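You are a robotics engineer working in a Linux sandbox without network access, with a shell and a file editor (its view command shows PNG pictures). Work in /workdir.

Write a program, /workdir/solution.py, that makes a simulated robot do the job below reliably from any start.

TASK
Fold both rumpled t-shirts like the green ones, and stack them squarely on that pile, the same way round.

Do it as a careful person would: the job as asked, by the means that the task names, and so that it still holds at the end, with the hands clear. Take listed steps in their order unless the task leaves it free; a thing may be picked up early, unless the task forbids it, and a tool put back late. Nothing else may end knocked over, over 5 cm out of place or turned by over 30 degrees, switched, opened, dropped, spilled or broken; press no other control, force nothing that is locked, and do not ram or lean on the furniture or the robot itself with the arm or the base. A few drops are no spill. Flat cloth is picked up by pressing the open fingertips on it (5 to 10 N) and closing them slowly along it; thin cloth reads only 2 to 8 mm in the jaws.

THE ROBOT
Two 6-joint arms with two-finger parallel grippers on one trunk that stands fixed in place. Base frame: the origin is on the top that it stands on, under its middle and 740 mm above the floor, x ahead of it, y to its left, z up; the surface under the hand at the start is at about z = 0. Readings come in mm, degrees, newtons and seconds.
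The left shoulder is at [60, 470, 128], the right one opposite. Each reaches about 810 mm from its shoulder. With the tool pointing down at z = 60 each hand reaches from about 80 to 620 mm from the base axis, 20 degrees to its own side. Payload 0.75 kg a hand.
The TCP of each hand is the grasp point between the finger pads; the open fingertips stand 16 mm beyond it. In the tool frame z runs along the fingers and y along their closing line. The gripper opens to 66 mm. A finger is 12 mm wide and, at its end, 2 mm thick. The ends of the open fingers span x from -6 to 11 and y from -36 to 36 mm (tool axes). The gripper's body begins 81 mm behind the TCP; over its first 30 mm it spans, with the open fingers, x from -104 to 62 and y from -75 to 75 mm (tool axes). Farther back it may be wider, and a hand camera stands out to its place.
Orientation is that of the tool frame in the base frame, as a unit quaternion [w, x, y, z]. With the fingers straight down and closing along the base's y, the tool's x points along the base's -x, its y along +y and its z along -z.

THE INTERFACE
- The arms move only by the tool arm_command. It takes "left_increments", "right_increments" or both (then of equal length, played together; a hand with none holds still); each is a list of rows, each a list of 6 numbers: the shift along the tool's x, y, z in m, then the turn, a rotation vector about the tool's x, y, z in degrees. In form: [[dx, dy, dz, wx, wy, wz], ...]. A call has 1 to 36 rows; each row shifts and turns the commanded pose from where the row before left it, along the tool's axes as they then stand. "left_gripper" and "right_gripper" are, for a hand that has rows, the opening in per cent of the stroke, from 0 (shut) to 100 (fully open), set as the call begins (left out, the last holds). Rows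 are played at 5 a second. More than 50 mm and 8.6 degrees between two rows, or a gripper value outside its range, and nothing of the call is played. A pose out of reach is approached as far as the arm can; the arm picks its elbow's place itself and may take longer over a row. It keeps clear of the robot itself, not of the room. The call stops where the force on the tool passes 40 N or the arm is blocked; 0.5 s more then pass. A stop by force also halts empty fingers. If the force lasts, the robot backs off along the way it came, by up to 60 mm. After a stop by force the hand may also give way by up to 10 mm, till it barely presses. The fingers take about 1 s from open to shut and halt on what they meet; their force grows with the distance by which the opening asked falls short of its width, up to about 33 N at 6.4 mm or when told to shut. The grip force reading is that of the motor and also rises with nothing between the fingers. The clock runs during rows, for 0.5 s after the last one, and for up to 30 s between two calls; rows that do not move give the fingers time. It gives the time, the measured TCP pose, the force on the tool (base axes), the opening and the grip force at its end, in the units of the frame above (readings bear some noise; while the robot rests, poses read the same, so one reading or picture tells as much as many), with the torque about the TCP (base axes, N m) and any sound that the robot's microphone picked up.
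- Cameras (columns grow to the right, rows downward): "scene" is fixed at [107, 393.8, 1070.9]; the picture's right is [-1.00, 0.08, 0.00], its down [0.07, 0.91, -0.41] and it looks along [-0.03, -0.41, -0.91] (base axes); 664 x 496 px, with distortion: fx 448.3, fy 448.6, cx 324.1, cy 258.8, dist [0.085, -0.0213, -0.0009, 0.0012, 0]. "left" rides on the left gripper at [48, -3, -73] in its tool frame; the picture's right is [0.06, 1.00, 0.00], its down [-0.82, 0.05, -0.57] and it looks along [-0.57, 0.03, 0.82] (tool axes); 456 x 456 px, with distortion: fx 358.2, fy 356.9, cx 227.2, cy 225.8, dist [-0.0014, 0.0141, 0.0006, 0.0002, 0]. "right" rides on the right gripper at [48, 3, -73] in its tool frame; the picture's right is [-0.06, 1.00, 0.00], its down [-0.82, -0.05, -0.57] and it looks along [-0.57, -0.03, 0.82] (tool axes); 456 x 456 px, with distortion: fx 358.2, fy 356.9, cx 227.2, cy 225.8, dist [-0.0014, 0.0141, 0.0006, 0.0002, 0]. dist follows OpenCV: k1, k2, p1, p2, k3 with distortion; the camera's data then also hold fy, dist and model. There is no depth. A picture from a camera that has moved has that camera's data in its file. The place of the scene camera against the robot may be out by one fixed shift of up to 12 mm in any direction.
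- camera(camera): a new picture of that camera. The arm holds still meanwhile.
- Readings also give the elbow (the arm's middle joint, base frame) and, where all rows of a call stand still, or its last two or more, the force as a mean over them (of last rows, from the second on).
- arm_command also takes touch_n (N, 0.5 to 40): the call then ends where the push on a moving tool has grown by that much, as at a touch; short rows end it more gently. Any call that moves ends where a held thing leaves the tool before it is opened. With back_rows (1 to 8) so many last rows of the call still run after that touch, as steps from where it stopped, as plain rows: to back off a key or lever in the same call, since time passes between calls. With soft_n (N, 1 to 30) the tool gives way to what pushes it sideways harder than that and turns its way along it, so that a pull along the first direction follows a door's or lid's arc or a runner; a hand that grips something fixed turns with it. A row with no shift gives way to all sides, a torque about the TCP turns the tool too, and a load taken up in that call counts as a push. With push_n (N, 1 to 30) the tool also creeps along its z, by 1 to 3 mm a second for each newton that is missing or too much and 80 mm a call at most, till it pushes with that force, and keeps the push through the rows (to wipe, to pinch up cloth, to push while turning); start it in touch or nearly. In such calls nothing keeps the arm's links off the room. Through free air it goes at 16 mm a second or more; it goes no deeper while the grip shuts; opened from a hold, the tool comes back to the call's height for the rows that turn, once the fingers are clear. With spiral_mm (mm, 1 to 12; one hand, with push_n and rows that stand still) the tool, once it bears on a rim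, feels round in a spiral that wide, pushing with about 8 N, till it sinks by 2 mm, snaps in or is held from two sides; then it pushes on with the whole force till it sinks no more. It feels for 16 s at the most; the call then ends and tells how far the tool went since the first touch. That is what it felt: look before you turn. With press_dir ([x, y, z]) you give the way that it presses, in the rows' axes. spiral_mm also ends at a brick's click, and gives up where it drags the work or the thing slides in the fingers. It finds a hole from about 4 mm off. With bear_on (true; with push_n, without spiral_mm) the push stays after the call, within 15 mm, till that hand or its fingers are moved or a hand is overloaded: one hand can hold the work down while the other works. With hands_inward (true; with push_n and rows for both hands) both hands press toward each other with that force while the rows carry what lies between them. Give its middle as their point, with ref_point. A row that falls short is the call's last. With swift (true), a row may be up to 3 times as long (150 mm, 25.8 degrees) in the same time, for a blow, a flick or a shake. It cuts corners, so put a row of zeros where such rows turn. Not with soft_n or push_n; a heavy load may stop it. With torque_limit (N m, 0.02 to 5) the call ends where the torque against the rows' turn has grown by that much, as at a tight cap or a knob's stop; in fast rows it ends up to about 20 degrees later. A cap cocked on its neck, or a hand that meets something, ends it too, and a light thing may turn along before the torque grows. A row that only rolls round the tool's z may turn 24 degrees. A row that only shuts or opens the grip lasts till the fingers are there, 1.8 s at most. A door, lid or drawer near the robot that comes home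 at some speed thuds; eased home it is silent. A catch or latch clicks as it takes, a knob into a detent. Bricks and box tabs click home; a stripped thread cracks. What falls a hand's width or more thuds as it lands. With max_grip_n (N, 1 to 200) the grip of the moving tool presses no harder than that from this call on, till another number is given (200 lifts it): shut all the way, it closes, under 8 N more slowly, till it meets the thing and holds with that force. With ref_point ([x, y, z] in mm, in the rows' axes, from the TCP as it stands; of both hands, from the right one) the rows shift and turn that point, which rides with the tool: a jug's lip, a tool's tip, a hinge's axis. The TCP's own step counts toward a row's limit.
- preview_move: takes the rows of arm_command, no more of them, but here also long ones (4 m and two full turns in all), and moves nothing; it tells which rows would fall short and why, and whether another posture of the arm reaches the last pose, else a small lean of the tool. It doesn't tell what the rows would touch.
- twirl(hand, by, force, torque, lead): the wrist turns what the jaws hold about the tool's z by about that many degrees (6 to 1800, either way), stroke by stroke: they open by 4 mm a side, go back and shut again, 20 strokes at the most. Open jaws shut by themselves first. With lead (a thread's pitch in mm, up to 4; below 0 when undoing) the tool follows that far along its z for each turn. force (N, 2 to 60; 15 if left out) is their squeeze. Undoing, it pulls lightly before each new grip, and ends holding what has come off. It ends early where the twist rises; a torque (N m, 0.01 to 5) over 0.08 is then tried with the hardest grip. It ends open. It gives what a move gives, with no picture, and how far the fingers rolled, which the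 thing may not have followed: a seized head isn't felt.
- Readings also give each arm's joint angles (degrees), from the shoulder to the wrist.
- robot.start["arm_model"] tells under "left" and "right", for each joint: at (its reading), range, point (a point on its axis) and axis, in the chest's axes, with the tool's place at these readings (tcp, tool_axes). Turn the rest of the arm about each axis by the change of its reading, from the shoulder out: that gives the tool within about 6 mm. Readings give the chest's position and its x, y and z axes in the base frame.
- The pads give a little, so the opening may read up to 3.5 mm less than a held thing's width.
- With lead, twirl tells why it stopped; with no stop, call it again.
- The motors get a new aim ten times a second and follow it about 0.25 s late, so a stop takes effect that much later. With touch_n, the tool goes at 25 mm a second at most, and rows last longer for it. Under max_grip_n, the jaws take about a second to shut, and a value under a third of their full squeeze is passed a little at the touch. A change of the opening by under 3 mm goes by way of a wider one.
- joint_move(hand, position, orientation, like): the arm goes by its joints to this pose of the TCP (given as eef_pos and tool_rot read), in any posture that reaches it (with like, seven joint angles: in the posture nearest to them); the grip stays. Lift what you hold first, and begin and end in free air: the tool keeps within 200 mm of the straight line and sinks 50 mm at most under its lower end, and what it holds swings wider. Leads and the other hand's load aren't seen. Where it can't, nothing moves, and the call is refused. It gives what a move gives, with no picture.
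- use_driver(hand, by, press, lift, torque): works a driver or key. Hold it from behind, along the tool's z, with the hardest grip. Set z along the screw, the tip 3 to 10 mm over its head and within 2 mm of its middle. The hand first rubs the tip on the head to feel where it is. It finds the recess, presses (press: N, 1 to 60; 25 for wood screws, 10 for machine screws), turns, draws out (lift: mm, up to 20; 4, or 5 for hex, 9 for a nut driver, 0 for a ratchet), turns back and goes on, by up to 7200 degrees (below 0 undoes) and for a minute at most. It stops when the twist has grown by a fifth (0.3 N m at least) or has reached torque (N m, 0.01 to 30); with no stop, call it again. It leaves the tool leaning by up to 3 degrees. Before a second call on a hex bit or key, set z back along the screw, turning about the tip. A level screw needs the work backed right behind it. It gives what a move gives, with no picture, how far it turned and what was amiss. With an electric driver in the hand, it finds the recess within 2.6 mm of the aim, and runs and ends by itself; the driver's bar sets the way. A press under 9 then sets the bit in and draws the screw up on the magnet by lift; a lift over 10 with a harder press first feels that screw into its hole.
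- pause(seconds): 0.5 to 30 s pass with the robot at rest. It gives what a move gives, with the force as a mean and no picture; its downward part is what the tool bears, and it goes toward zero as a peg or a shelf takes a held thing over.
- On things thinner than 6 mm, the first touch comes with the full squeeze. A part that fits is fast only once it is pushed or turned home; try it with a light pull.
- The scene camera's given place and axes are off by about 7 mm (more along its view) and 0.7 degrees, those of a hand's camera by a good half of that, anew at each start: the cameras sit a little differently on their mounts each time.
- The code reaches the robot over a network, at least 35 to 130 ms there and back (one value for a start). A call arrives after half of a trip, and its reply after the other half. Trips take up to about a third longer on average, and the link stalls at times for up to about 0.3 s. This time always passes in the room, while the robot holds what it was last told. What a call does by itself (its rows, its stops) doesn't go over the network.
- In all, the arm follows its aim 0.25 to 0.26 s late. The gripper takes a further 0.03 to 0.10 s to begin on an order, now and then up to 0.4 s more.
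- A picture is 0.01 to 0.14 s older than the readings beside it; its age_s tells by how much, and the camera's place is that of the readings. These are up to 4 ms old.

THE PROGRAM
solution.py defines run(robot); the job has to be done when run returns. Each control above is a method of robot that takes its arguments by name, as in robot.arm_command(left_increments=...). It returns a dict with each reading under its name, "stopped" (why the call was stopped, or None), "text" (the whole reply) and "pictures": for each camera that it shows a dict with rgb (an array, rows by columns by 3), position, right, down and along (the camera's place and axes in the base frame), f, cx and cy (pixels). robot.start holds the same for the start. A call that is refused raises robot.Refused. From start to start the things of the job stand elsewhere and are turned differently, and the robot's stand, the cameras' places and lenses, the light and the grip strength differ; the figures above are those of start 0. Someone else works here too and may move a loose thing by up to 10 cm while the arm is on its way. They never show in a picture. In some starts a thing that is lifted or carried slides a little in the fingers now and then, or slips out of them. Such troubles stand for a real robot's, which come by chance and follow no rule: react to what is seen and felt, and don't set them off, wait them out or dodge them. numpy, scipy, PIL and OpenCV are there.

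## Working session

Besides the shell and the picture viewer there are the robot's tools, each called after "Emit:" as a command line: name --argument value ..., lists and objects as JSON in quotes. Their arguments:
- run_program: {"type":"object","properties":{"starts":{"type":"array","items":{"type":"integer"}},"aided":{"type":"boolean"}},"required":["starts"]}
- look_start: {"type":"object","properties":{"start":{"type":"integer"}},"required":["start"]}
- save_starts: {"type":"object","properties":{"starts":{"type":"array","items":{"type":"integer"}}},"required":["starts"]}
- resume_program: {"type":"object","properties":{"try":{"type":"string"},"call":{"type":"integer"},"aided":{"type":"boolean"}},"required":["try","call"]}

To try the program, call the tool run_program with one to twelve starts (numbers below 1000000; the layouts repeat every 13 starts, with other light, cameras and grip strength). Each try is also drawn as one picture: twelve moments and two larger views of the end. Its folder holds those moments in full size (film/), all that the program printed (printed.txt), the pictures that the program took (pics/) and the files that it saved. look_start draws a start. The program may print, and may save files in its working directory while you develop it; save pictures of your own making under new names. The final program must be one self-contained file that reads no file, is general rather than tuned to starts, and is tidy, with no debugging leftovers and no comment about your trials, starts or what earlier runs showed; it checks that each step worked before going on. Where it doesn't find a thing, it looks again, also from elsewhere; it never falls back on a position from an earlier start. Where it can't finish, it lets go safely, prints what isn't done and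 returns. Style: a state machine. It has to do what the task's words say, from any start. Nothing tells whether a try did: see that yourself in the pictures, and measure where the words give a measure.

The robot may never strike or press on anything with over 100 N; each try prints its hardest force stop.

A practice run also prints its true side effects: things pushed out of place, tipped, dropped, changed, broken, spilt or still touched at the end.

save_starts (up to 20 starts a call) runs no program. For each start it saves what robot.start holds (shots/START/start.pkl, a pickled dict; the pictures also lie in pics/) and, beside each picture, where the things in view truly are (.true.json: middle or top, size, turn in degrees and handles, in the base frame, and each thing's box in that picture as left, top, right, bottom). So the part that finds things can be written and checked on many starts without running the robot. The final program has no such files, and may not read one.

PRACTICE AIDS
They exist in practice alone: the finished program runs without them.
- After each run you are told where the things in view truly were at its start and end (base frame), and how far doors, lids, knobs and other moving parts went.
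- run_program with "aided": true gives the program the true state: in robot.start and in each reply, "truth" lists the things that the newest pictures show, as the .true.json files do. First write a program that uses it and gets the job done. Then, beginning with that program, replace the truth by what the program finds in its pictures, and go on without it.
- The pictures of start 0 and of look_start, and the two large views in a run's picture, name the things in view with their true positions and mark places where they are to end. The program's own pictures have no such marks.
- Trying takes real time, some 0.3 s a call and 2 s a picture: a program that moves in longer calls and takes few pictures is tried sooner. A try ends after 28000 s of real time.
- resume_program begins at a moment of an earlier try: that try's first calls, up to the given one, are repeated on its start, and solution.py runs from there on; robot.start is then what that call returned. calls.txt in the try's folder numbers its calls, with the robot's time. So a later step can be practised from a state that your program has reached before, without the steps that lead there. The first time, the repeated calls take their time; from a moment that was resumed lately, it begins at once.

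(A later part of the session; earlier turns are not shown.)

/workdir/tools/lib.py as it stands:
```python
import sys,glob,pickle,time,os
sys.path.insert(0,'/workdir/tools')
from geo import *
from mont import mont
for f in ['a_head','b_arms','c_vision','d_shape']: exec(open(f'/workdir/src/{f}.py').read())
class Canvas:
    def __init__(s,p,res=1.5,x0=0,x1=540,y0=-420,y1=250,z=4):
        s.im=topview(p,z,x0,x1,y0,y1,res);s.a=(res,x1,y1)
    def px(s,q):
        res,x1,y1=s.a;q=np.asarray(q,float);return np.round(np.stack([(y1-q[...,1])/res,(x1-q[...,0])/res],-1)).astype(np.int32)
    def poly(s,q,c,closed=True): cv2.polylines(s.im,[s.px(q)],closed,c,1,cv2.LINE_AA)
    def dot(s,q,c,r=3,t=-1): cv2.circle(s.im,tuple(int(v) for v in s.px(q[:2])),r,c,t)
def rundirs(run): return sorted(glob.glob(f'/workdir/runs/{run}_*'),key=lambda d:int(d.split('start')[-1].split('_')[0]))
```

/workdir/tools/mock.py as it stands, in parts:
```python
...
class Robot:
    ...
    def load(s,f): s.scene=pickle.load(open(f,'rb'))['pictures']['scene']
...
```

```bash
cd /workdir; cat /tmp/s2.py; cat tools/st.py; cat tools/stk.py; cat tools/raw.py; cat tools/pk.py; python3 tools/stk.py 016 p
```

```text
exec(open('/workdir/tools/lib.py').read())
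import re
def fit_known(sight,frame,size):
    unknown = morph(~(sight.cloth | sight.free), cv2.MORPH_OPEN, 6)
    line = outline(sight.cloth); line=line[~read_map(morph(unknown, cv2.MORPH_DILATE, 8), line)]
    start=np.r_[frame.origin,frame.angle]
    def mis(v): return np.r_[np.max(np.abs(Frame(v[:2],v[2]).local(line))-size/2,axis=1),(v-start)*[0.5,0.5,1]]
    v=optimize.least_squares(mis,start,loss='soft_l1',f_scale=4).x
    return Frame(v[:2],v[2]),line
ims=[];lab=[]
for st in (36,37,38,39,40,41,43,45):
    d=f'/workdir/runs/016_start{st}';cur=None;pics=[];ref=None
    for l in open(d+'/log.txt'):
        if 'STATE' in l: cur=l.split()[-1]
        m=re.search(r'#(\d+) pic (scene)',l)
        if m: pics.append((int(m[1]),m[2],cur))
        if '] packet' in l: size=np.array([float(x) for x in re.findall(r'-?\d+\.?\d*',l[8:])][3:5])
        if '] stacked' in l:
            L=lambda n:pickle.load(open(f'{d}/rec/{n:03d}_scene.pkl','rb'))
            n0=pics[1][0];p0=L(n0)['pictures']['scene'];s=View(p0).sight(GREEN,22).main_part()
            gs=np.array([190,178]);ref,l0=fit_known(s,Frame((360,294),180),gs)
            n=[p for p in pics if p[2]=='stack'][-1][0];r=L(n);t=max((x for x in r['truth'] if 'corners' in x),key=lambda x:x['centre'][2])
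            z=52 if t['name'][0]=='b' else 78;col=0.38*towards(150) if z==52 else 0.6*towards(-81)
            f,l1=fit_known(View(r['pictures']['scene']).sight(col,z).main_part(),ref,size-6)
            c=np.array(t['corners'])[:,:2]
            print(st,n,'est',(f.origin-ref.origin).round(),round(wrap(f.angle-ref.angle),1),'true',(c.mean(0)-(350,294)).round(),np.array(t['centre'][:2])-(350,294))
            for p,zz,ln,ff,sz in ((p0,22,l0,ref,gs),(r['pictures']['scene'],z,l1,f,size-6)):
                cv=Canvas(p,res=1.0,x0=ref.origin[0]//1-140,x1=ref.origin[0]//1+140,y0=ref.origin[1]//1-140,y1=ref.origin[1]//1+140,z=zz)
                B=np.array([[1, 1], [-1, 1], [-1, -1], [1, -1]])/2
                for q in ln[::3]: cv.dot(q,(0,0,255),1)
                cv.poly(ref.place(B*gs),(0,255,0));cv.poly(ff.place(B*sz),(0,255,255));ims.append(cv.im);lab.append(f'    s{st} #{n}')
mont(ims,'/workdir/pics/m1.png',6,1,lab)
# load a dumped state offline
import sys,os,gzip,pickle,glob,numpy as np
def load_state(run,st,n,src='/workdir/solution.py'):
    os.makedirs('/tmp/x_start0',exist_ok=True);os.chdir('/tmp/x_start0')
    G={};exec(compile(open(src).read(),src,'exec'),G)
    class R: last={};n=0
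    job,state=G['restore'](R(),glob.glob(f'/workdir/runs/{run}_start{st}/rec/state_{n:03d}.gz')[0]);return G,job,state
import pickle,glob,re,sys,numpy as np
for d in sorted(glob.glob(f'/workdir/runs/{sys.argv[1]}_*')):
    pics=[]
    for l in open(d+'/log.txt'):
        m=re.search(r'#(\d+) pic (\w+)',l)
        if m: pics.append((int(m[1]),m[2]))
        if '] stacked' in l or (len(sys.argv)>2 and '] packet' in l):
            n,c=pics[-1];t=pickle.load(open(f'{d}/rec/{n:03d}_{c}.pkl','rb')).get('truth',[])
            print(d[-7:],n,l[8:].strip())
            for x in t:
                if 'shirt' in x['name'] and (x['centre'][1]>200 and x['centre'][2]>20 if 'stacked' in l else abs(x['centre'][1])<200):
                    c=np.array(x.get('corners',[[0,0]]))[:,:2]
                    print('      ',x['name'][:6],np.round(x['centre']).astype(int).tolist(),x.get('size'),x.get('top_z'),x.get('turn_deg',x.get('yaw_deg')),'box',c.mean(0).round(),np.linalg.norm(np.diff(c,axis=0),axis=1)[:2].round(),x.get('open_share',''))
# raw.py out cols size run_start:n,n,... ; scene pictures are cropped round the given 3-D point (env C) with half size R
exec(open('/workdir/tools/lib.py').read())
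cols,size=int(sys.argv[1]),int(sys.argv[2]);C=np.array(eval(os.environ.get('C','300,120,80')),float);R=float(os.environ.get('R',330));ims=[];lab=[]
for a in sys.argv[3:]:
    d,ns=a.split(':');run,st=d.split('_')
    for n in ns.split(','):
        f=glob.glob(f'/workdir/runs/{run}_start{st}*/rec/{int(n):03d}_*.pkl');f=[x for x in f if x.split('start')[1].split('/')[0].split('_')[0]==st][0];cam=f.split('_')[-1][:-4];p=pickle.load(open(f,'rb'))['pictures'][cam];im=p['rgb'][:,:,::-1].copy()
        if cam=='scene':
            c=project(p,C);r=int(R*p['f']/((C-p['position'])@p['along']));im=cv2.getRectSubPix(im,(2*r,2*r),(float(c[0]),float(c[1])))
        ims.append(cv2.resize(im,(size,size),interpolation=cv2.INTER_CUBIC));lab.append(f's{st} #{n}')
mont(ims,'/workdir/pics/m1.png',cols,1,lab)
# pk.py RUN STATE 'slice' size [only]: pictures taken within a state, one row per start
exec(open('/workdir/tools/lib.py').read())
import re
run,state,idx,size=sys.argv[1],sys.argv[2],eval(sys.argv[3]),int(sys.argv[4]);only=eval(sys.argv[5]) if len(sys.argv)>5 else None
C=np.array(eval(os.environ.get('C','300,120,80')),float);R=float(os.environ.get('R',330));ims=[];lab=[]
for d in rundirs(run):
    st=int(d.split('start')[-1].split('_')[0])
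    if only and st not in only: continue
    groups=[];on=False
    for l in open(d+'/log.txt'):
        if 'STATE' in l:
            on=l.split()[-1]==state
            if on: groups.append([])
        m=re.search(r'#(\d+) pic (\w+)',l)
        if m and on: groups[-1].append((int(m.group(1)),m.group(2)))
    for g in groups:
        if len(g)<2 and len(idx)>1: continue
        for i in idx:
            if i>=len(g) or -i>len(g): ims.append(np.zeros((size,size,3),np.uint8));lab.append('');continue
            n,cam=g[i];p=pickle.load(open(f'{d}/rec/{n:03d}_{cam}.pkl','rb'))['pictures'][cam];im=p['rgb'][:,:,::-1].copy()
            if cam=='scene':
                c=project(p,C);r=int(R*p['f']/((C-p['position'])@p['along']));im=cv2.getRectSubPix(im,(2*r,2*r),(float(c[0]),float(c[1])))
            ims.append(cv2.resize(im,(size,size),interpolation=cv2.INTER_CUBIC if im.shape[0]<size else cv2.INTER_AREA));lab.append(f's{st} #{n}{cam[0]}')
mont(ims,'/workdir/pics/m1.png',int(os.environ.get('COLS',len(idx))),1,lab)
start36 197 packet [287.2, -116.9] -165.29 [185.2, 180.6] 7.37 0.99 None
       blue t [308, -117, 15] None 45.0 None box [ 302. -116.] [162. 175.] 
start36 225 stacked [11.6, 12.4] 2.26 [184.4, 180.1] 12.48 0.98 None
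       blue t [347, 284, 55] None 86.0 None box [343. 286.] [162. 176.] 
       folded [340, 275, 30] [180.0, 199.0, 20.0] None None box [0. 0.] [] 
start36 382 packet [272.7, -84.0] -157.89 [186.4, 166.3] 7.38 0.97 None
       yellow [292, -84, 13] None 43.0 None box [294. -86.] [160. 165.] 
start36 412 stacked [1.7, -5.3] -1.46 [177.4, 164.9] 10.67 0.98 None
       yellow [352, 298, 78] None 107.0 None box [349. 293.] [169. 150.] 
       blue t [340, 279, 52] None 81.0 None box [337. 282.] [177. 175.] 
       folded [331, 273, 30] [180.0, 199.0, 20.0] None None box [0. 0.] [] 
start37 236 packet [279.1, -96.6] -165.1 [185.4, 179.4] 9.34 0.98 None
       blue t [264, -123, 14] None 41.0 None box [ 258. -128.] [181. 167.] 
start37 252 packet [279.6, -101.7] -163.49 [187.3, 173.1] 10.56 0.97 None
       blue t [265, -127, 14] None 39.0 None box [ 260. -131.] [181. 164.] 
start37 280 stacked [1.3, 5.2] -5.35 [187.6, 184.2] 14.48 0.98 is not folded square
       blue t [356, 289, 54] None 77.0 None box [350. 289.] [168. 177.] 
       folded [348, 292, 30] [180.0, 199.0, 20.0] None None box [0. 0.] [] 
start38 414 packet [260.9, -85.7] -158.51 [183.1, 171.7] 9.5 0.98 None
       blue t [277, -62, 13] None 37.0 None box [273. -61.] [160. 174.] 
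start38 444 stacked [12.2, -1.9] 3.95 [176.7, 176.4] 11.0 0.98 None
       blue t [342, 299, 56] None 80.0 None box [340. 297.] [161. 175.] 
       folded [346, 288, 30] [180.0, 199.0, 20.0] None None box [0. 0.] [] 
start39 281 packet [287.8, -102.2] -167.83 [181.6, 190.3] 4.86 0.98 None
       blue t [304, -110, 13] None 38.0 None box [ 295. -110.] [192. 157.] 
start39 311 stacked [-6.0, 14.5] 2.49 [179.2, 193.7] 10.47 0.98 does not lie squarely on the pile
       blue t [363, 280, 55] None 80.0 None box [354. 281.] [192. 167.] 
       folded [349, 295, 30] [180.0, 199.0, 20.0] None None box [0. 0.] [] 
start40 203 packet [274.6, -87.8] -159.18 [183.4, 166.0] 6.59 0.98 None
       blue t [291, -86, 14] None 37.0 None box [284. -88.] [150. 169.] 
start40 233 stacked [6.5, 20.8] 5.47 [186.0, 168.0] 5.54 0.99 does not lie squarely on the pile
       blue t [349, 275, 53] None 78.0 None box [344. 275.] [151. 171.] 
       folded [341, 271, 30] [180.0, 199.0, 20.0] None None box [0. 0.] [] 
start40 413 packet [275.5, -102.5] -159.9 [182.1, 180.3] 5.12 0.97 does not show its front in the middle
       blue t [296, -102, 14] None 39.0 None box [ 286. -108.] [177. 183.] 
start41 164 packet [286.7, -104.0] -169.25 [192.9, 171.6] 4.73 0.99 None
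       blue t [301, -97, 15] None 42.0 None box [ 288. -102.] [172. 194.] 
start41 192 stacked [7.0, -3.0] -2.88 [182.4, 182.6] 12.12 0.95 None
       blue t [355, 294, 57] None 84.0 None box [343. 285.] [174. 192.] 
       folded [341, 284, 30] [180.0, 199.0, 20.0] None None box [0. 0.] [] 
start41 405 packet [290.5, -79.7] -165.74 [184.0, 172.8] 4.44 0.97 None
       yellow [297, -75, 13] None 42.0 None box [292. -78.] [179. 168.] 
start41 435 stacked [3.1, -12.0] -1.35 [173.0, 177.7] 9.72 0.97 is not the size of the green ones
       yellow [356, 306, 81] None 110.0 None box [350. 306.] [181. 160.] 
       blue t [355, 294, 53] None 78.0 None box [343. 285.] [175. 195.] 
       folded [341, 284, 30] [180.0, 199.0, 20.0] None None box [0. 0.] [] 
start42 171 packet [282.3, -106.6] -163.99 [181.2, 179.8] 8.12 0.99 does not show its front in the middle
       blue t [264, -119, 14] None 36.0 None box [ 260. -120.] [179. 172.] 
start42 307 packet [286.9, -100.9] -166.35 [182.7, 180.9] 8.48 0.99 does not show its front in the middle
       blue t [270, -111, 15] None 43.0 None box [ 263. -114.] [179. 175.] 
start43 285 packet [280.6, -93.2] -164.17 [184.3, 191.0] 4.29 0.99 None
       blue t [287, -101, 13] None 44.0 None box [281. -99.] [180. 169.] 
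start43 313 stacked [6.6, 15.1] 2.62 [186.7, 184.2] 8.59 0.98 None
       blue t [352, 273, 53] None 74.0 None box [348. 277.] [183. 168.] 
       folded [349, 294, 30] [180.0, 199.0, 20.0] None None box [0. 0.] [] 
start44 200 packet [289.2, -117.3] -168.25 [189.2, 176.9] 4.21 0.99 does not show its front in the middle
       blue t [293, -119, 14] None 43.0 None box [ 280. -126.] [165. 189.] 
start44 391 packet [301.9, -83.2] -159.64 [173.9, 186.6] 7.6 0.98 does not show its front in the middle
       blue t [295, -87, 13] None 43.0 None box [295. -86.] [172. 169.] 
start45 323 packet [279.9, -101.5] -164.2 [182.6, 184.8] 4.95 0.97 None
       blue t [288, -117, 14] None 40.0 None box [ 280. -116.] [189. 151.] 
start45 353 stacked [-8.6, 5.2] 3.92 [176.7, 185.0] 11.02 0.97 None
       blue t [367, 291, 55] None 85.0 None box [361. 294.] [191. 146.] 
       folded [349, 295, 30] [180.0, 199.0, 20.0] None None box [0. 0.] [] 
start46 416 packet [286.5, -112.2] -168.04 [197.1, 187.9] 5.05 0.97 None
       blue t [289, -104, 15] None 41.0 None box [ 277. -106.] [172. 177.] 
start47 252 packet [281.3, -92.9] -161.19 [177.8, 168.2] 8.7 0.99 does not show its front in the middle
       blue t [284, -90, 13] None 46.0 None box [278. -93.] [161. 177.] 
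```

```bash
cd /workdir; grep -n "pic \|STATE\|traced" runs/016_start43/log.txt | awk '/STATE stack/{f=1} f' | head -40; C=345,290,50 R=170 COLS=4 python3 tools/pk.py 016 stack '[-1]' 380 '(36,37,38,39,40,41,43,45)'
```

```text
690:[ 3236] STATE stack
692:[ 3240]    #283 pic left
698:[ 3245]    #285 pic scene
704:[ 3251]    #287 pic scene
705:[ 3252]    #288 pic left
707:[ 3253]    #289 pic right
715:[ 3280]    #292 pic left
716:[ 3283]    #293 pic right
721:[ 3322]    #295 pic left
722:[ 3326]    #296 pic right
727:[ 3437]    traced {'left': [-4, 0, -5, -1, -1, 0], 'right': [-2, -1, 11, 0, -54, -1]}
728:[ 3441]    #299 pic scene
731:[ 3466]    traced {'left': [5, 1, -3, 0, 0, 0], 'right': [-2, 1, -2, 0, -57, 0]}
734:[ 3484]    traced {'left': [-2, 0, 1, 0, 0, 0], 'right': [-1, 0, -8, 0, -50, 0]}
737:[ 3504]    traced {'left': [0, -2, 1, 0, 0, 0], 'right': [1, -1, 10, 0, -40, 0]}
740:[ 3518]    traced {'left': [0, -2, -1, 0, 0, 0], 'right': [-1, 0, -6, 0, -35, 0]}
743:[ 3532]    traced {'left': [0, -1, -3, 0, -1, 0], 'right': [-4, 2, -4, 0, -33, 0]}
746:[ 3546]    traced {'left': [-1, 2, -1, 0, 0, 0], 'right': [-3, 1, -6, 1, -33, 1]}
747:[ 3550]    #306 pic scene
752:[ 3593]    traced {'left': [0, 2, 4, 0, 1, 0], 'right': [6, -4, -3, -1, 0, 0]}
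755:[ 3616]    traced {'left': [-1, 0, 0, 0, 0, 0], 'right': [6, 1, 12, 0, 1, 0]}
758:[ 3629] STATE check_stack
762:[ 3638]    #313 pic left
764:[ 3638] STATE next_shirt
765:[ 3638] STATE make_room
766:[ 3638] STATE assess
769:[ 3642]    #315 pic scene
771:[ 3642] STATE unfurl
774:[ 3648]    #317 pic scene
775:[ 3650]    #318 pic right
786:[ 3759]    #325 pic scene
789:[ 3789]    #327 pic scene
790:[ 3792]    #328 pic left
803:[ 3955]    #336 pic scene
806:[ 4007]    #338 pic scene
807:[ 4012]    #339 pic right
820:[ 4196]    #347 pic scene
823:[ 4244]    #349 pic scene
824:[ 4249]    #350 pic left
843:[ 4513] STATE assess
```

View /workdir/pics/m1.png

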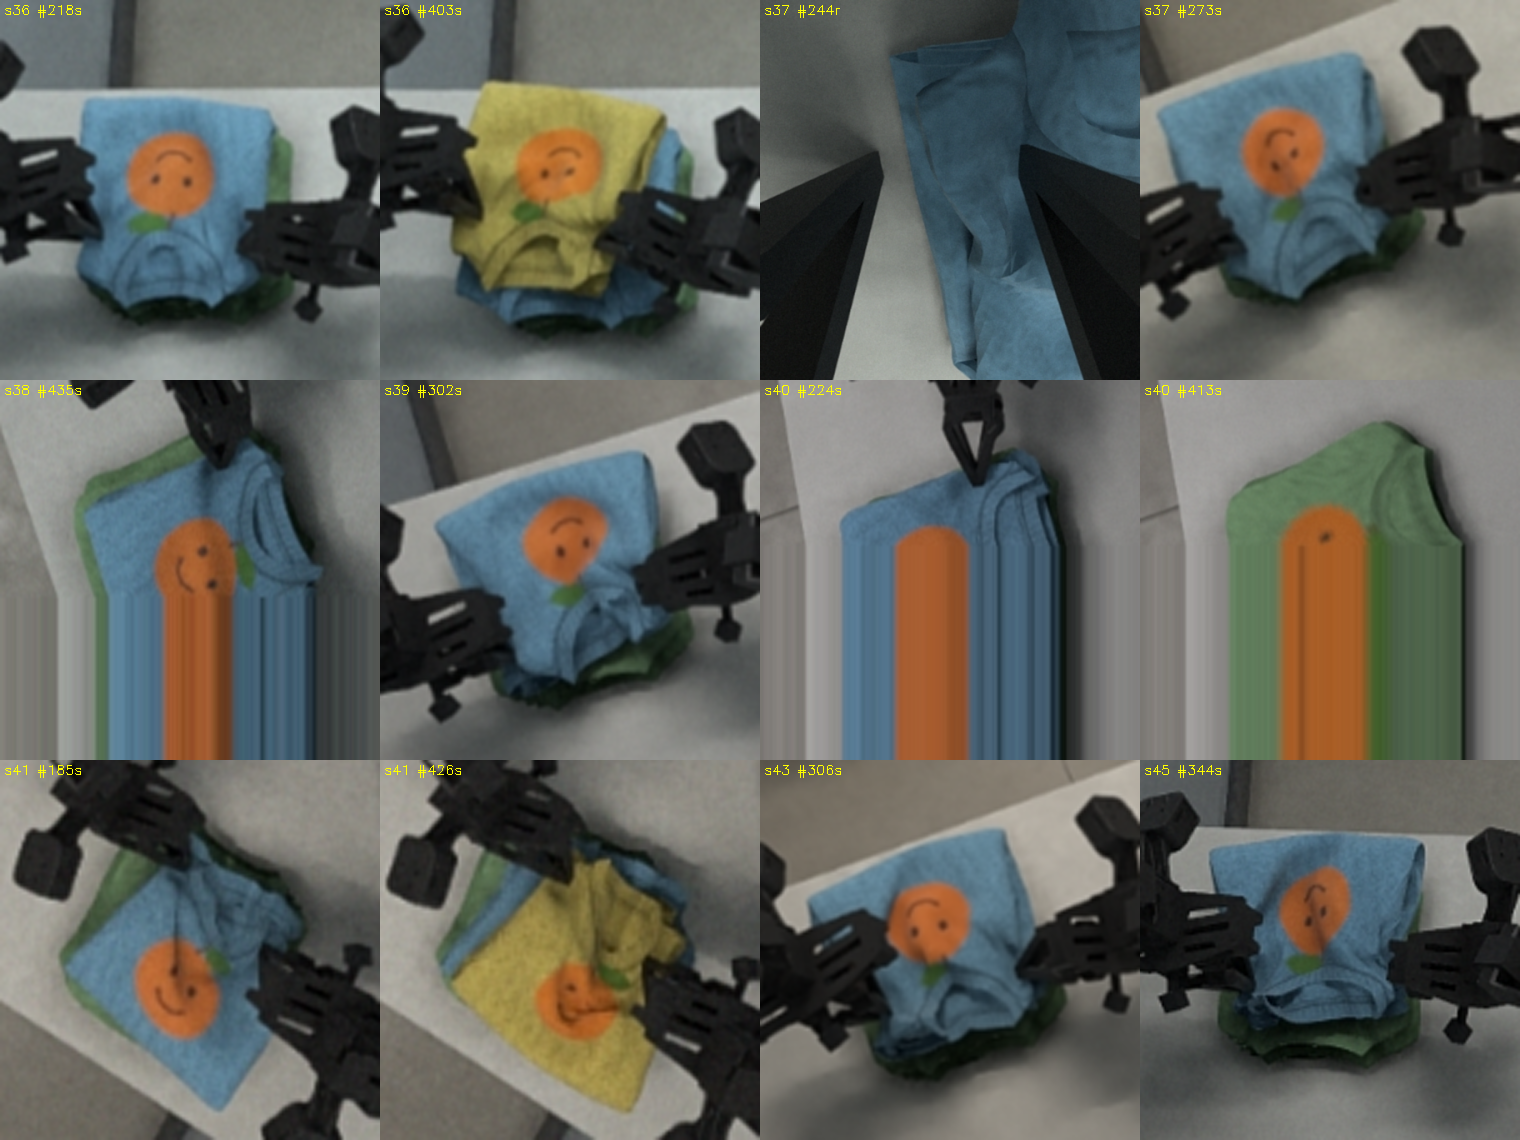

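```bash
cd /workdir; C=345,290,200 R=170 python3 tools/pk.py 016 stack '[-6,-5,-4,-3,-2,-1]' 260 '(36,39,41,43,45)'
```

```text
(no output)
```

View /workdir/pics/m1.png

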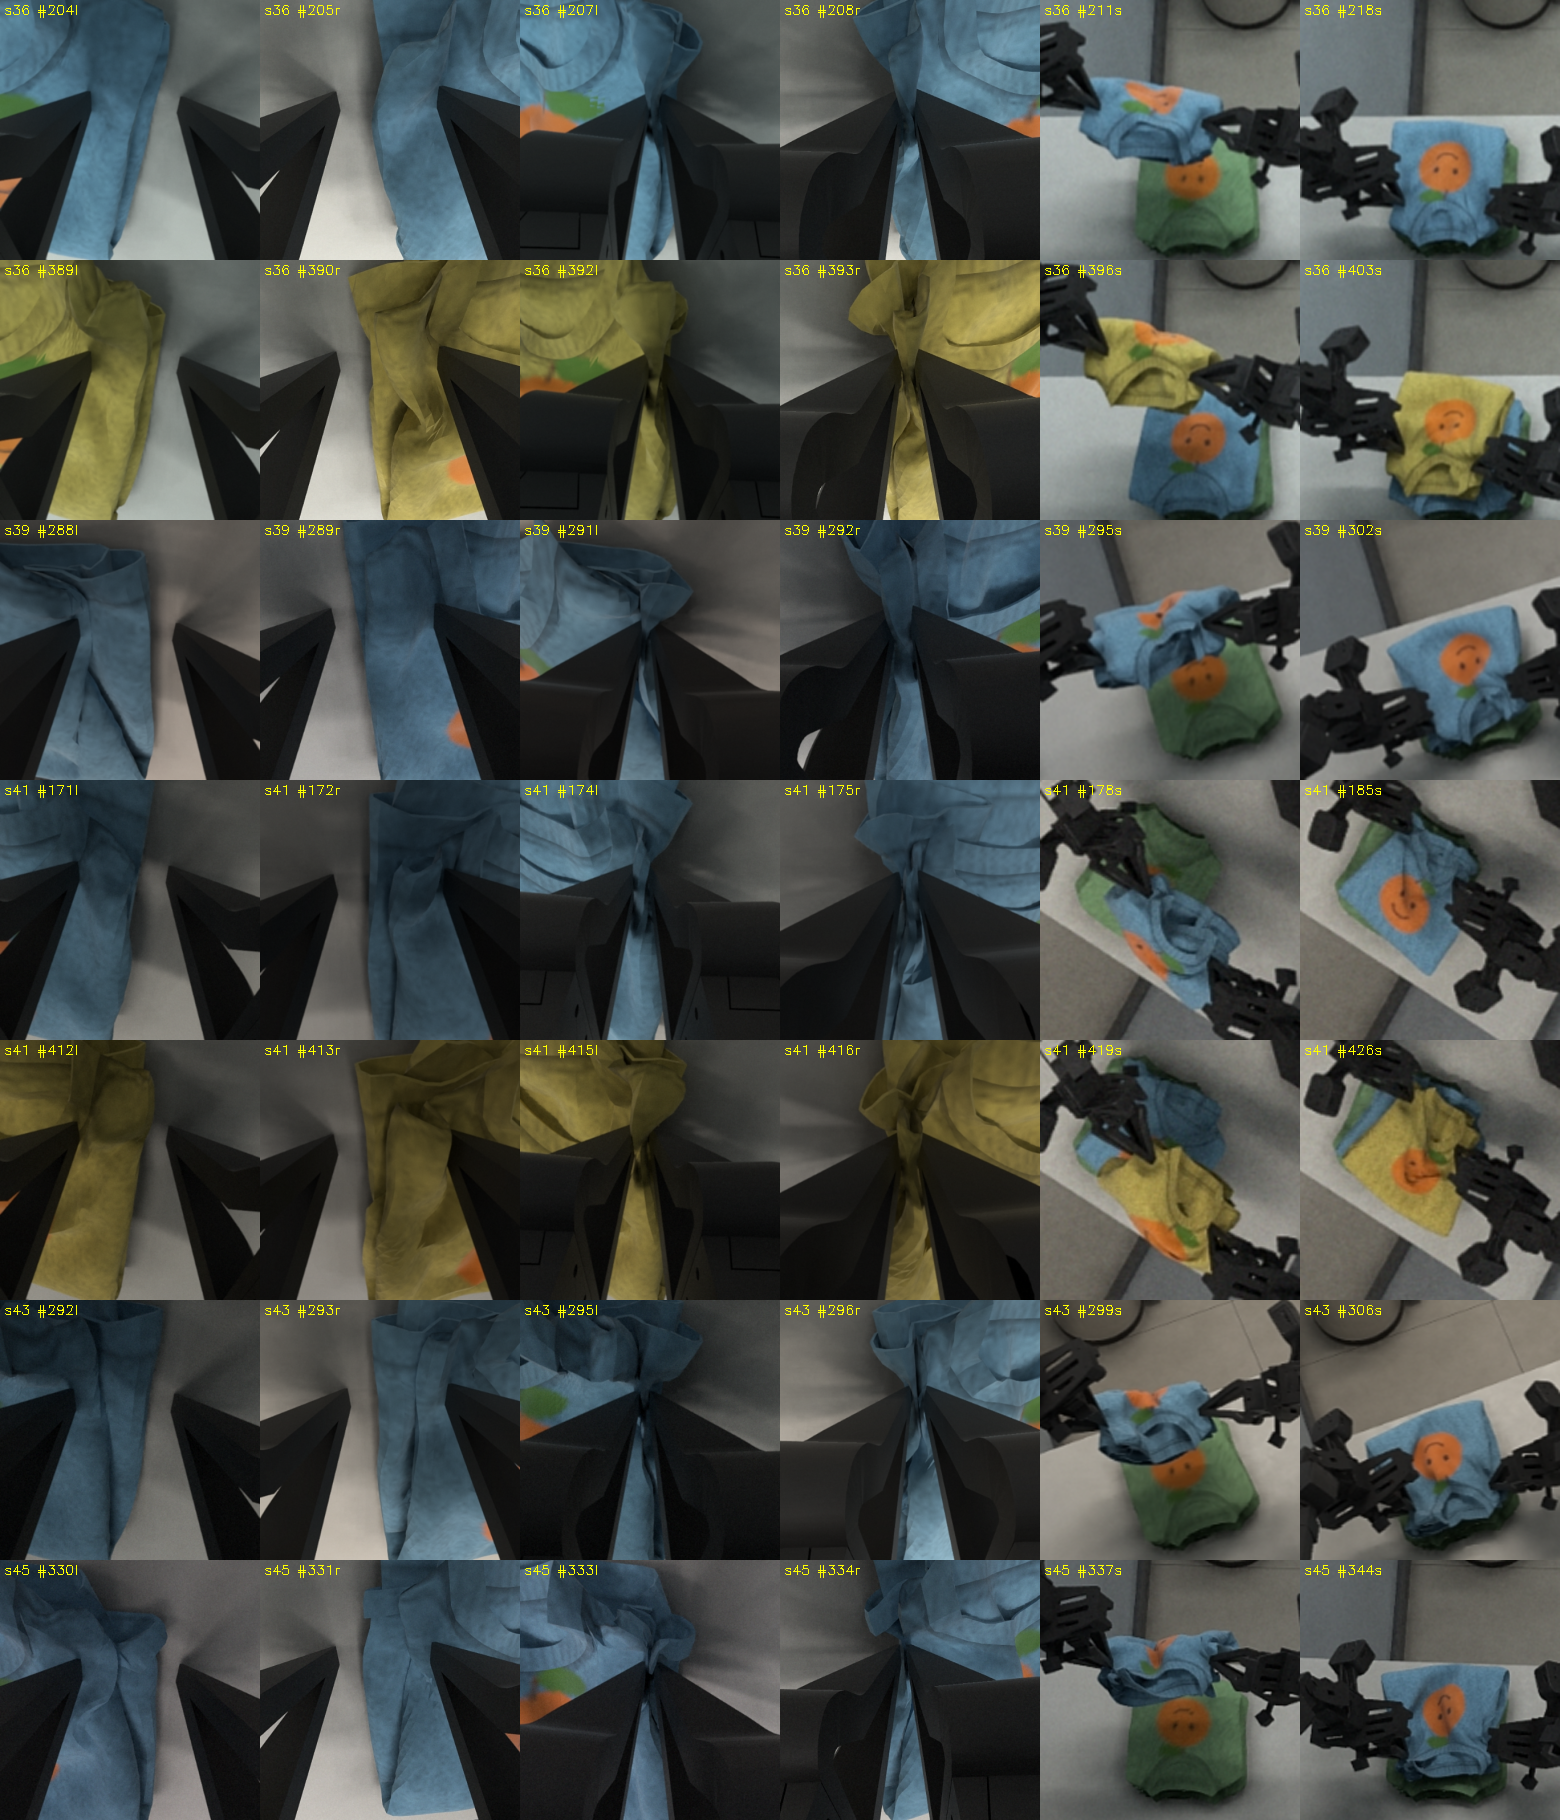

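```bash
cd /workdir; COLS=4 python3 tools/pk.py 016 check_stack '[-1]' 400; python3 - <<'E'
import pickle
r=pickle.load(open('/workdir/runs/016_start43/rec/306_scene.pkl','rb'))
for t in r['truth']: print(t)
print({k:v for k,v in r.items() if 'joint' in k or 'eef' in k or 'force' in k})
E
sed -n 715,762p runs/016_start43/log.txt | cut -c1-170
```

```text
{'name': 'yellow t-shirt', 'centre': [357.0, -467.0, 21.0], 'corners': [[414.0, -378.0, 10.0], [291.0, -367.0, 2.0], [245.0, -485.0, 2.0], [412.0, -558.0, 11.0]], 'top_z': 57.0, 'own_corners': [[377.0, -444.0, 9.0], [396.0, -444.0, 2.0], [295.0, -384.0, 4.0], [438.0, -466.0, 1.0]], 'lies_open': 0.26, 'neck': [311.0, -497.0, 5.0]}
{'name': 'blue t-shirt', 'centre': [358.0, 292.0, 55.0], 'corners': [[430.0, 386.0, 59.0], [276.0, 372.0, 53.0], [275.0, 223.0, 45.0], [434.0, 201.0, 52.0]], 'top_z': 85.0, 'own_corners': [[275.0, 262.0, 49.0], [275.0, 339.0, 54.0], [376.0, 285.0, 45.0], [363.0, 225.0, 49.0]], 'lies_open': 0.25, 'neck': [269.0, 293.0, 56.0]}
{'name': 'folded green t-shirt', 'centre': [349.0, 295.0, 30.0], 'size': [180.0, 199.0, 20.0], 'yaw': 91.0, 'tilt': 0, 'foot_top_z': [20.0, 41.0]}
{'name': 'folded green t-shirt', 'centre': [343.0, 289.0, 10.0], 'size': [180.0, 199.0, 20.0], 'yaw': 88.0, 'tilt': 0, 'foot_top_z': [-2.0, 22.0]}
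{'left_eef_pos': [314.2, 359.3, 69.7], 'left_contact_force': [0.1, 0.8, 2.6], 'left_finger_force': 32.9, 'left_joint angles': [6.4, -6.7, 0.0, 133.8, 29.4, 56.2, -12.5], 'right_eef_pos': [302.3, 223.6, 69.5], 'right_contact_force': [-0.4, -4.3, 5.7], 'right_finger_force': 32.9, 'right_joint angles': [70.9, 54.5, 0.0, 49.1, -1.1, 21.1, 75.7], "left joints allow a turn about the tool's z of": [160.0, -180.0], "right joints allow a turn about the tool's z of": [100.0, -250.0], 'left_mean force': [-0.2, -0.19, 11.56], 'right_mean force': [0.81, -1.75, 10.58]}
[ 3280]    #292 pic left
[ 3283]    #293 pic right
[ 3318]    #294 t=456.3 l n=6 p=[220.5, -46.3, 20.7] F=[-0.6, -0.1, 11.9] o=4.8 ff=32.5 left_gripper=0 right_gripper=0 
[ 3318]    #294 t=456.3 r n=6 p=[259.7, -172.7, 24.9] F=[1.4, -2.5, 10.1] o=5.8 ff=33.3 left_gripper=0 right_gripper=0 
[ 3318] pinched left miss [-0.5, 1.5] 6.12 4.8
[ 3318] pinched right miss [-5.3, 2.4] 10.23 5.8
[ 3322]    #295 pic left
[ 3326]    #296 pic right
[ 3388]    #297 t=459.3 l n=10 p=[293.7, -23.2, 247.3] F=[-2.5, 4.1, -2.3] o=4.8 ff=33.1  
[ 3388]    #297 t=459.3 r n=10 p=[328.6, -153.3, 249.9] F=[-2.7, -3.2, -1.9] o=5.8 ff=32.9  
[ 3437]    #298 t=462.6 l n=13 p=[364.6, 359.6, 258.0] F=[3.3, -1.4, 0.7] o=4.5 ff=32.7  
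[ 3437]    #298 t=462.6 r n=13 p=[346.6, 221.5, 231.5] F=[-2.7, -7.0, -1.0] o=5.4 ff=33.0  
[ 3437]    traced {'left': [-4, 0, -5, -1, -1, 0], 'right': [-2, -1, 11, 0, -54, -1]}
[ 3441]    #299 pic scene
[ 3466]    #300 t=464.3 l n=4 p=[410.8, 355.5, 228.5] F=[-3.0, 0.0, -0.7] o=4.5 ff=33.3  
[ 3466]    #300 t=464.3 r n=4 p=[400.0, 216.3, 217.3] F=[-2.8, -6.2, -0.3] o=5.4 ff=33.1  
[ 3466]    traced {'left': [5, 1, -3, 0, 0, 0], 'right': [-2, 1, -2, 0, -57, 0]}
[ 3484]    #301 t=465.7 l n=3 p=[400.0, 357.4, 163.6] F=[2.0, -1.0, 0.3] o=4.5 ff=32.9  
[ 3484]    #301 t=465.7 r n=3 p=[382.6, 219.2, 163.8] F=[-0.5, -1.8, -0.7] o=5.4 ff=32.9  
[ 3484]    traced {'left': [-2, 0, 1, 0, 0, 0], 'right': [-1, 0, -8, 0, -50, 0]}
[ 3504]    #302 t=467.2 l n=3 p=[354.3, 361.3, 129.4] F=[3.5, 0.4, -0.8] o=4.5 ff=32.9  
[ 3504]    #302 t=467.2 r n=3 p=[337.3, 222.3, 113.2] F=[0.7, 2.7, -0.1] o=5.4 ff=33.2  
[ 3504]    traced {'left': [0, -2, 1, 0, 0, 0], 'right': [1, -1, 10, 0, -40, 0]}
[ 3518]    #303 t=468.2 l n=2 p=[320.2, 363.2, 97.0] F=[2.5, 0.6, -0.5] o=4.5 ff=32.8  
[ 3518]    #303 t=468.2 r n=2 p=[306.3, 224.1, 97.0] F=[-0.3, 1.8, 0.2] o=5.4 ff=32.9  
[ 3518]    traced {'left': [0, -2, -1, 0, 0, 0], 'right': [-1, 0, -6, 0, -35, 0]}
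[ 3532]    #304 t=469.4 l n=2 p=[313.1, 361.9, 79.1] F=[0.5, 0.5, 1.4] o=4.5 ff=32.7  
[ 3532]    #304 t=469.4 r n=2 p=[302.6, 222.2, 74.7] F=[0.0, -1.3, 1.9] o=5.4 ff=33.4  
[ 3532]    traced {'left': [0, -1, -3, 0, -1, 0], 'right': [-4, 2, -4, 0, -33, 0]}
[ 3546]    #305 t=470.2 l n=1 p=[314.2, 359.3, 69.7] F=[0.1, 0.8, 2.6] o=4.5 ff=32.9  
[ 3546]    #305 t=470.2 r n=1 p=[302.3, 223.6, 69.5] F=[-0.4, -4.3, 5.7] o=5.4 ff=32.9  
[ 3546]    traced {'left': [-1, 2, -1, 0, 0, 0], 'right': [-3, 1, -6, 1, -33, 1]}
[ 3550]    #306 pic scene
[ 3571]    #307 t=471.6 l n=1 p=[313.8, 359.3, 68.6] F=[0.6, 0.0, 1.3] o=25.6 ff=0.2 left_gripper=39 right_gripper=39 
[ 3571]    #307 t=471.6 r n=1 p=[300.2, 227.1, 74.2] F=[0.2, -0.6, 6.8] o=25.6 ff=0.1 left_gripper=39 right_gripper=39 
[ 3593]    #308 t=472.7 l n=2 p=[314.6, 374.4, 65.9] F=[2.8, -0.9, -1.2] o=25.6 ff=0.4  
[ 3593]    #308 t=472.7 r n=2 p=[295.6, 210.5, 72.4] F=[1.2, 3.9, 2.5] o=25.6 ff=0.0  
[ 3593]    traced {'left': [0, 2, 4, 0, 1, 0], 'right': [6, -4, -3, -1, 0, 0]}
[ 3616]    #309 t=473.8 l n=1 p=[316.1, 394.4, 69.3] F=[4.0, -1.2, -0.6] o=25.6 ff=0.0  
[ 3616]    #309 t=473.8 r n=1 p=[294.4, 188.1, 58.2] F=[1.2, 4.8, 4.6] o=25.9 ff=2.5  
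[ 3616]    traced {'left': [-1, 0, 0, 0, 0, 0], 'right': [6, 1, 12, 0, 1, 0]}
[ 3629]    #310 t=474.9 l n=2 p=[310.5, 404.3, 140.6] F=[0.1, 1.0, -1.6] o=25.6 ff=0.1  
[ 3629]    #310 t=474.9 r n=2 p=[301.2, 174.0, 103.9] F=[0.3, 1.5, -2.7] o=25.0 ff=0.1  
[ 3629] STATE check_stack
[ 3635]    #311 t=478.0 r n=12 p=[388.7, -476.6, 212.6] F=[3.4, -0.7, -0.1] o=25.0 ff=0.1 swift=True 
[ 3635]    resync right [-6.5, 6.6, 3.4, -0.1, 0.3, -0.1]
[ 3637]    #312 t=480.2 l n=6 p=[305.3, 276.0, 311.9] F=[-2.8, 2.0, -2.3] o=65.6 ff=0.1 swift=True left_gripper=100 
[ 3638]    #313 pic left
```

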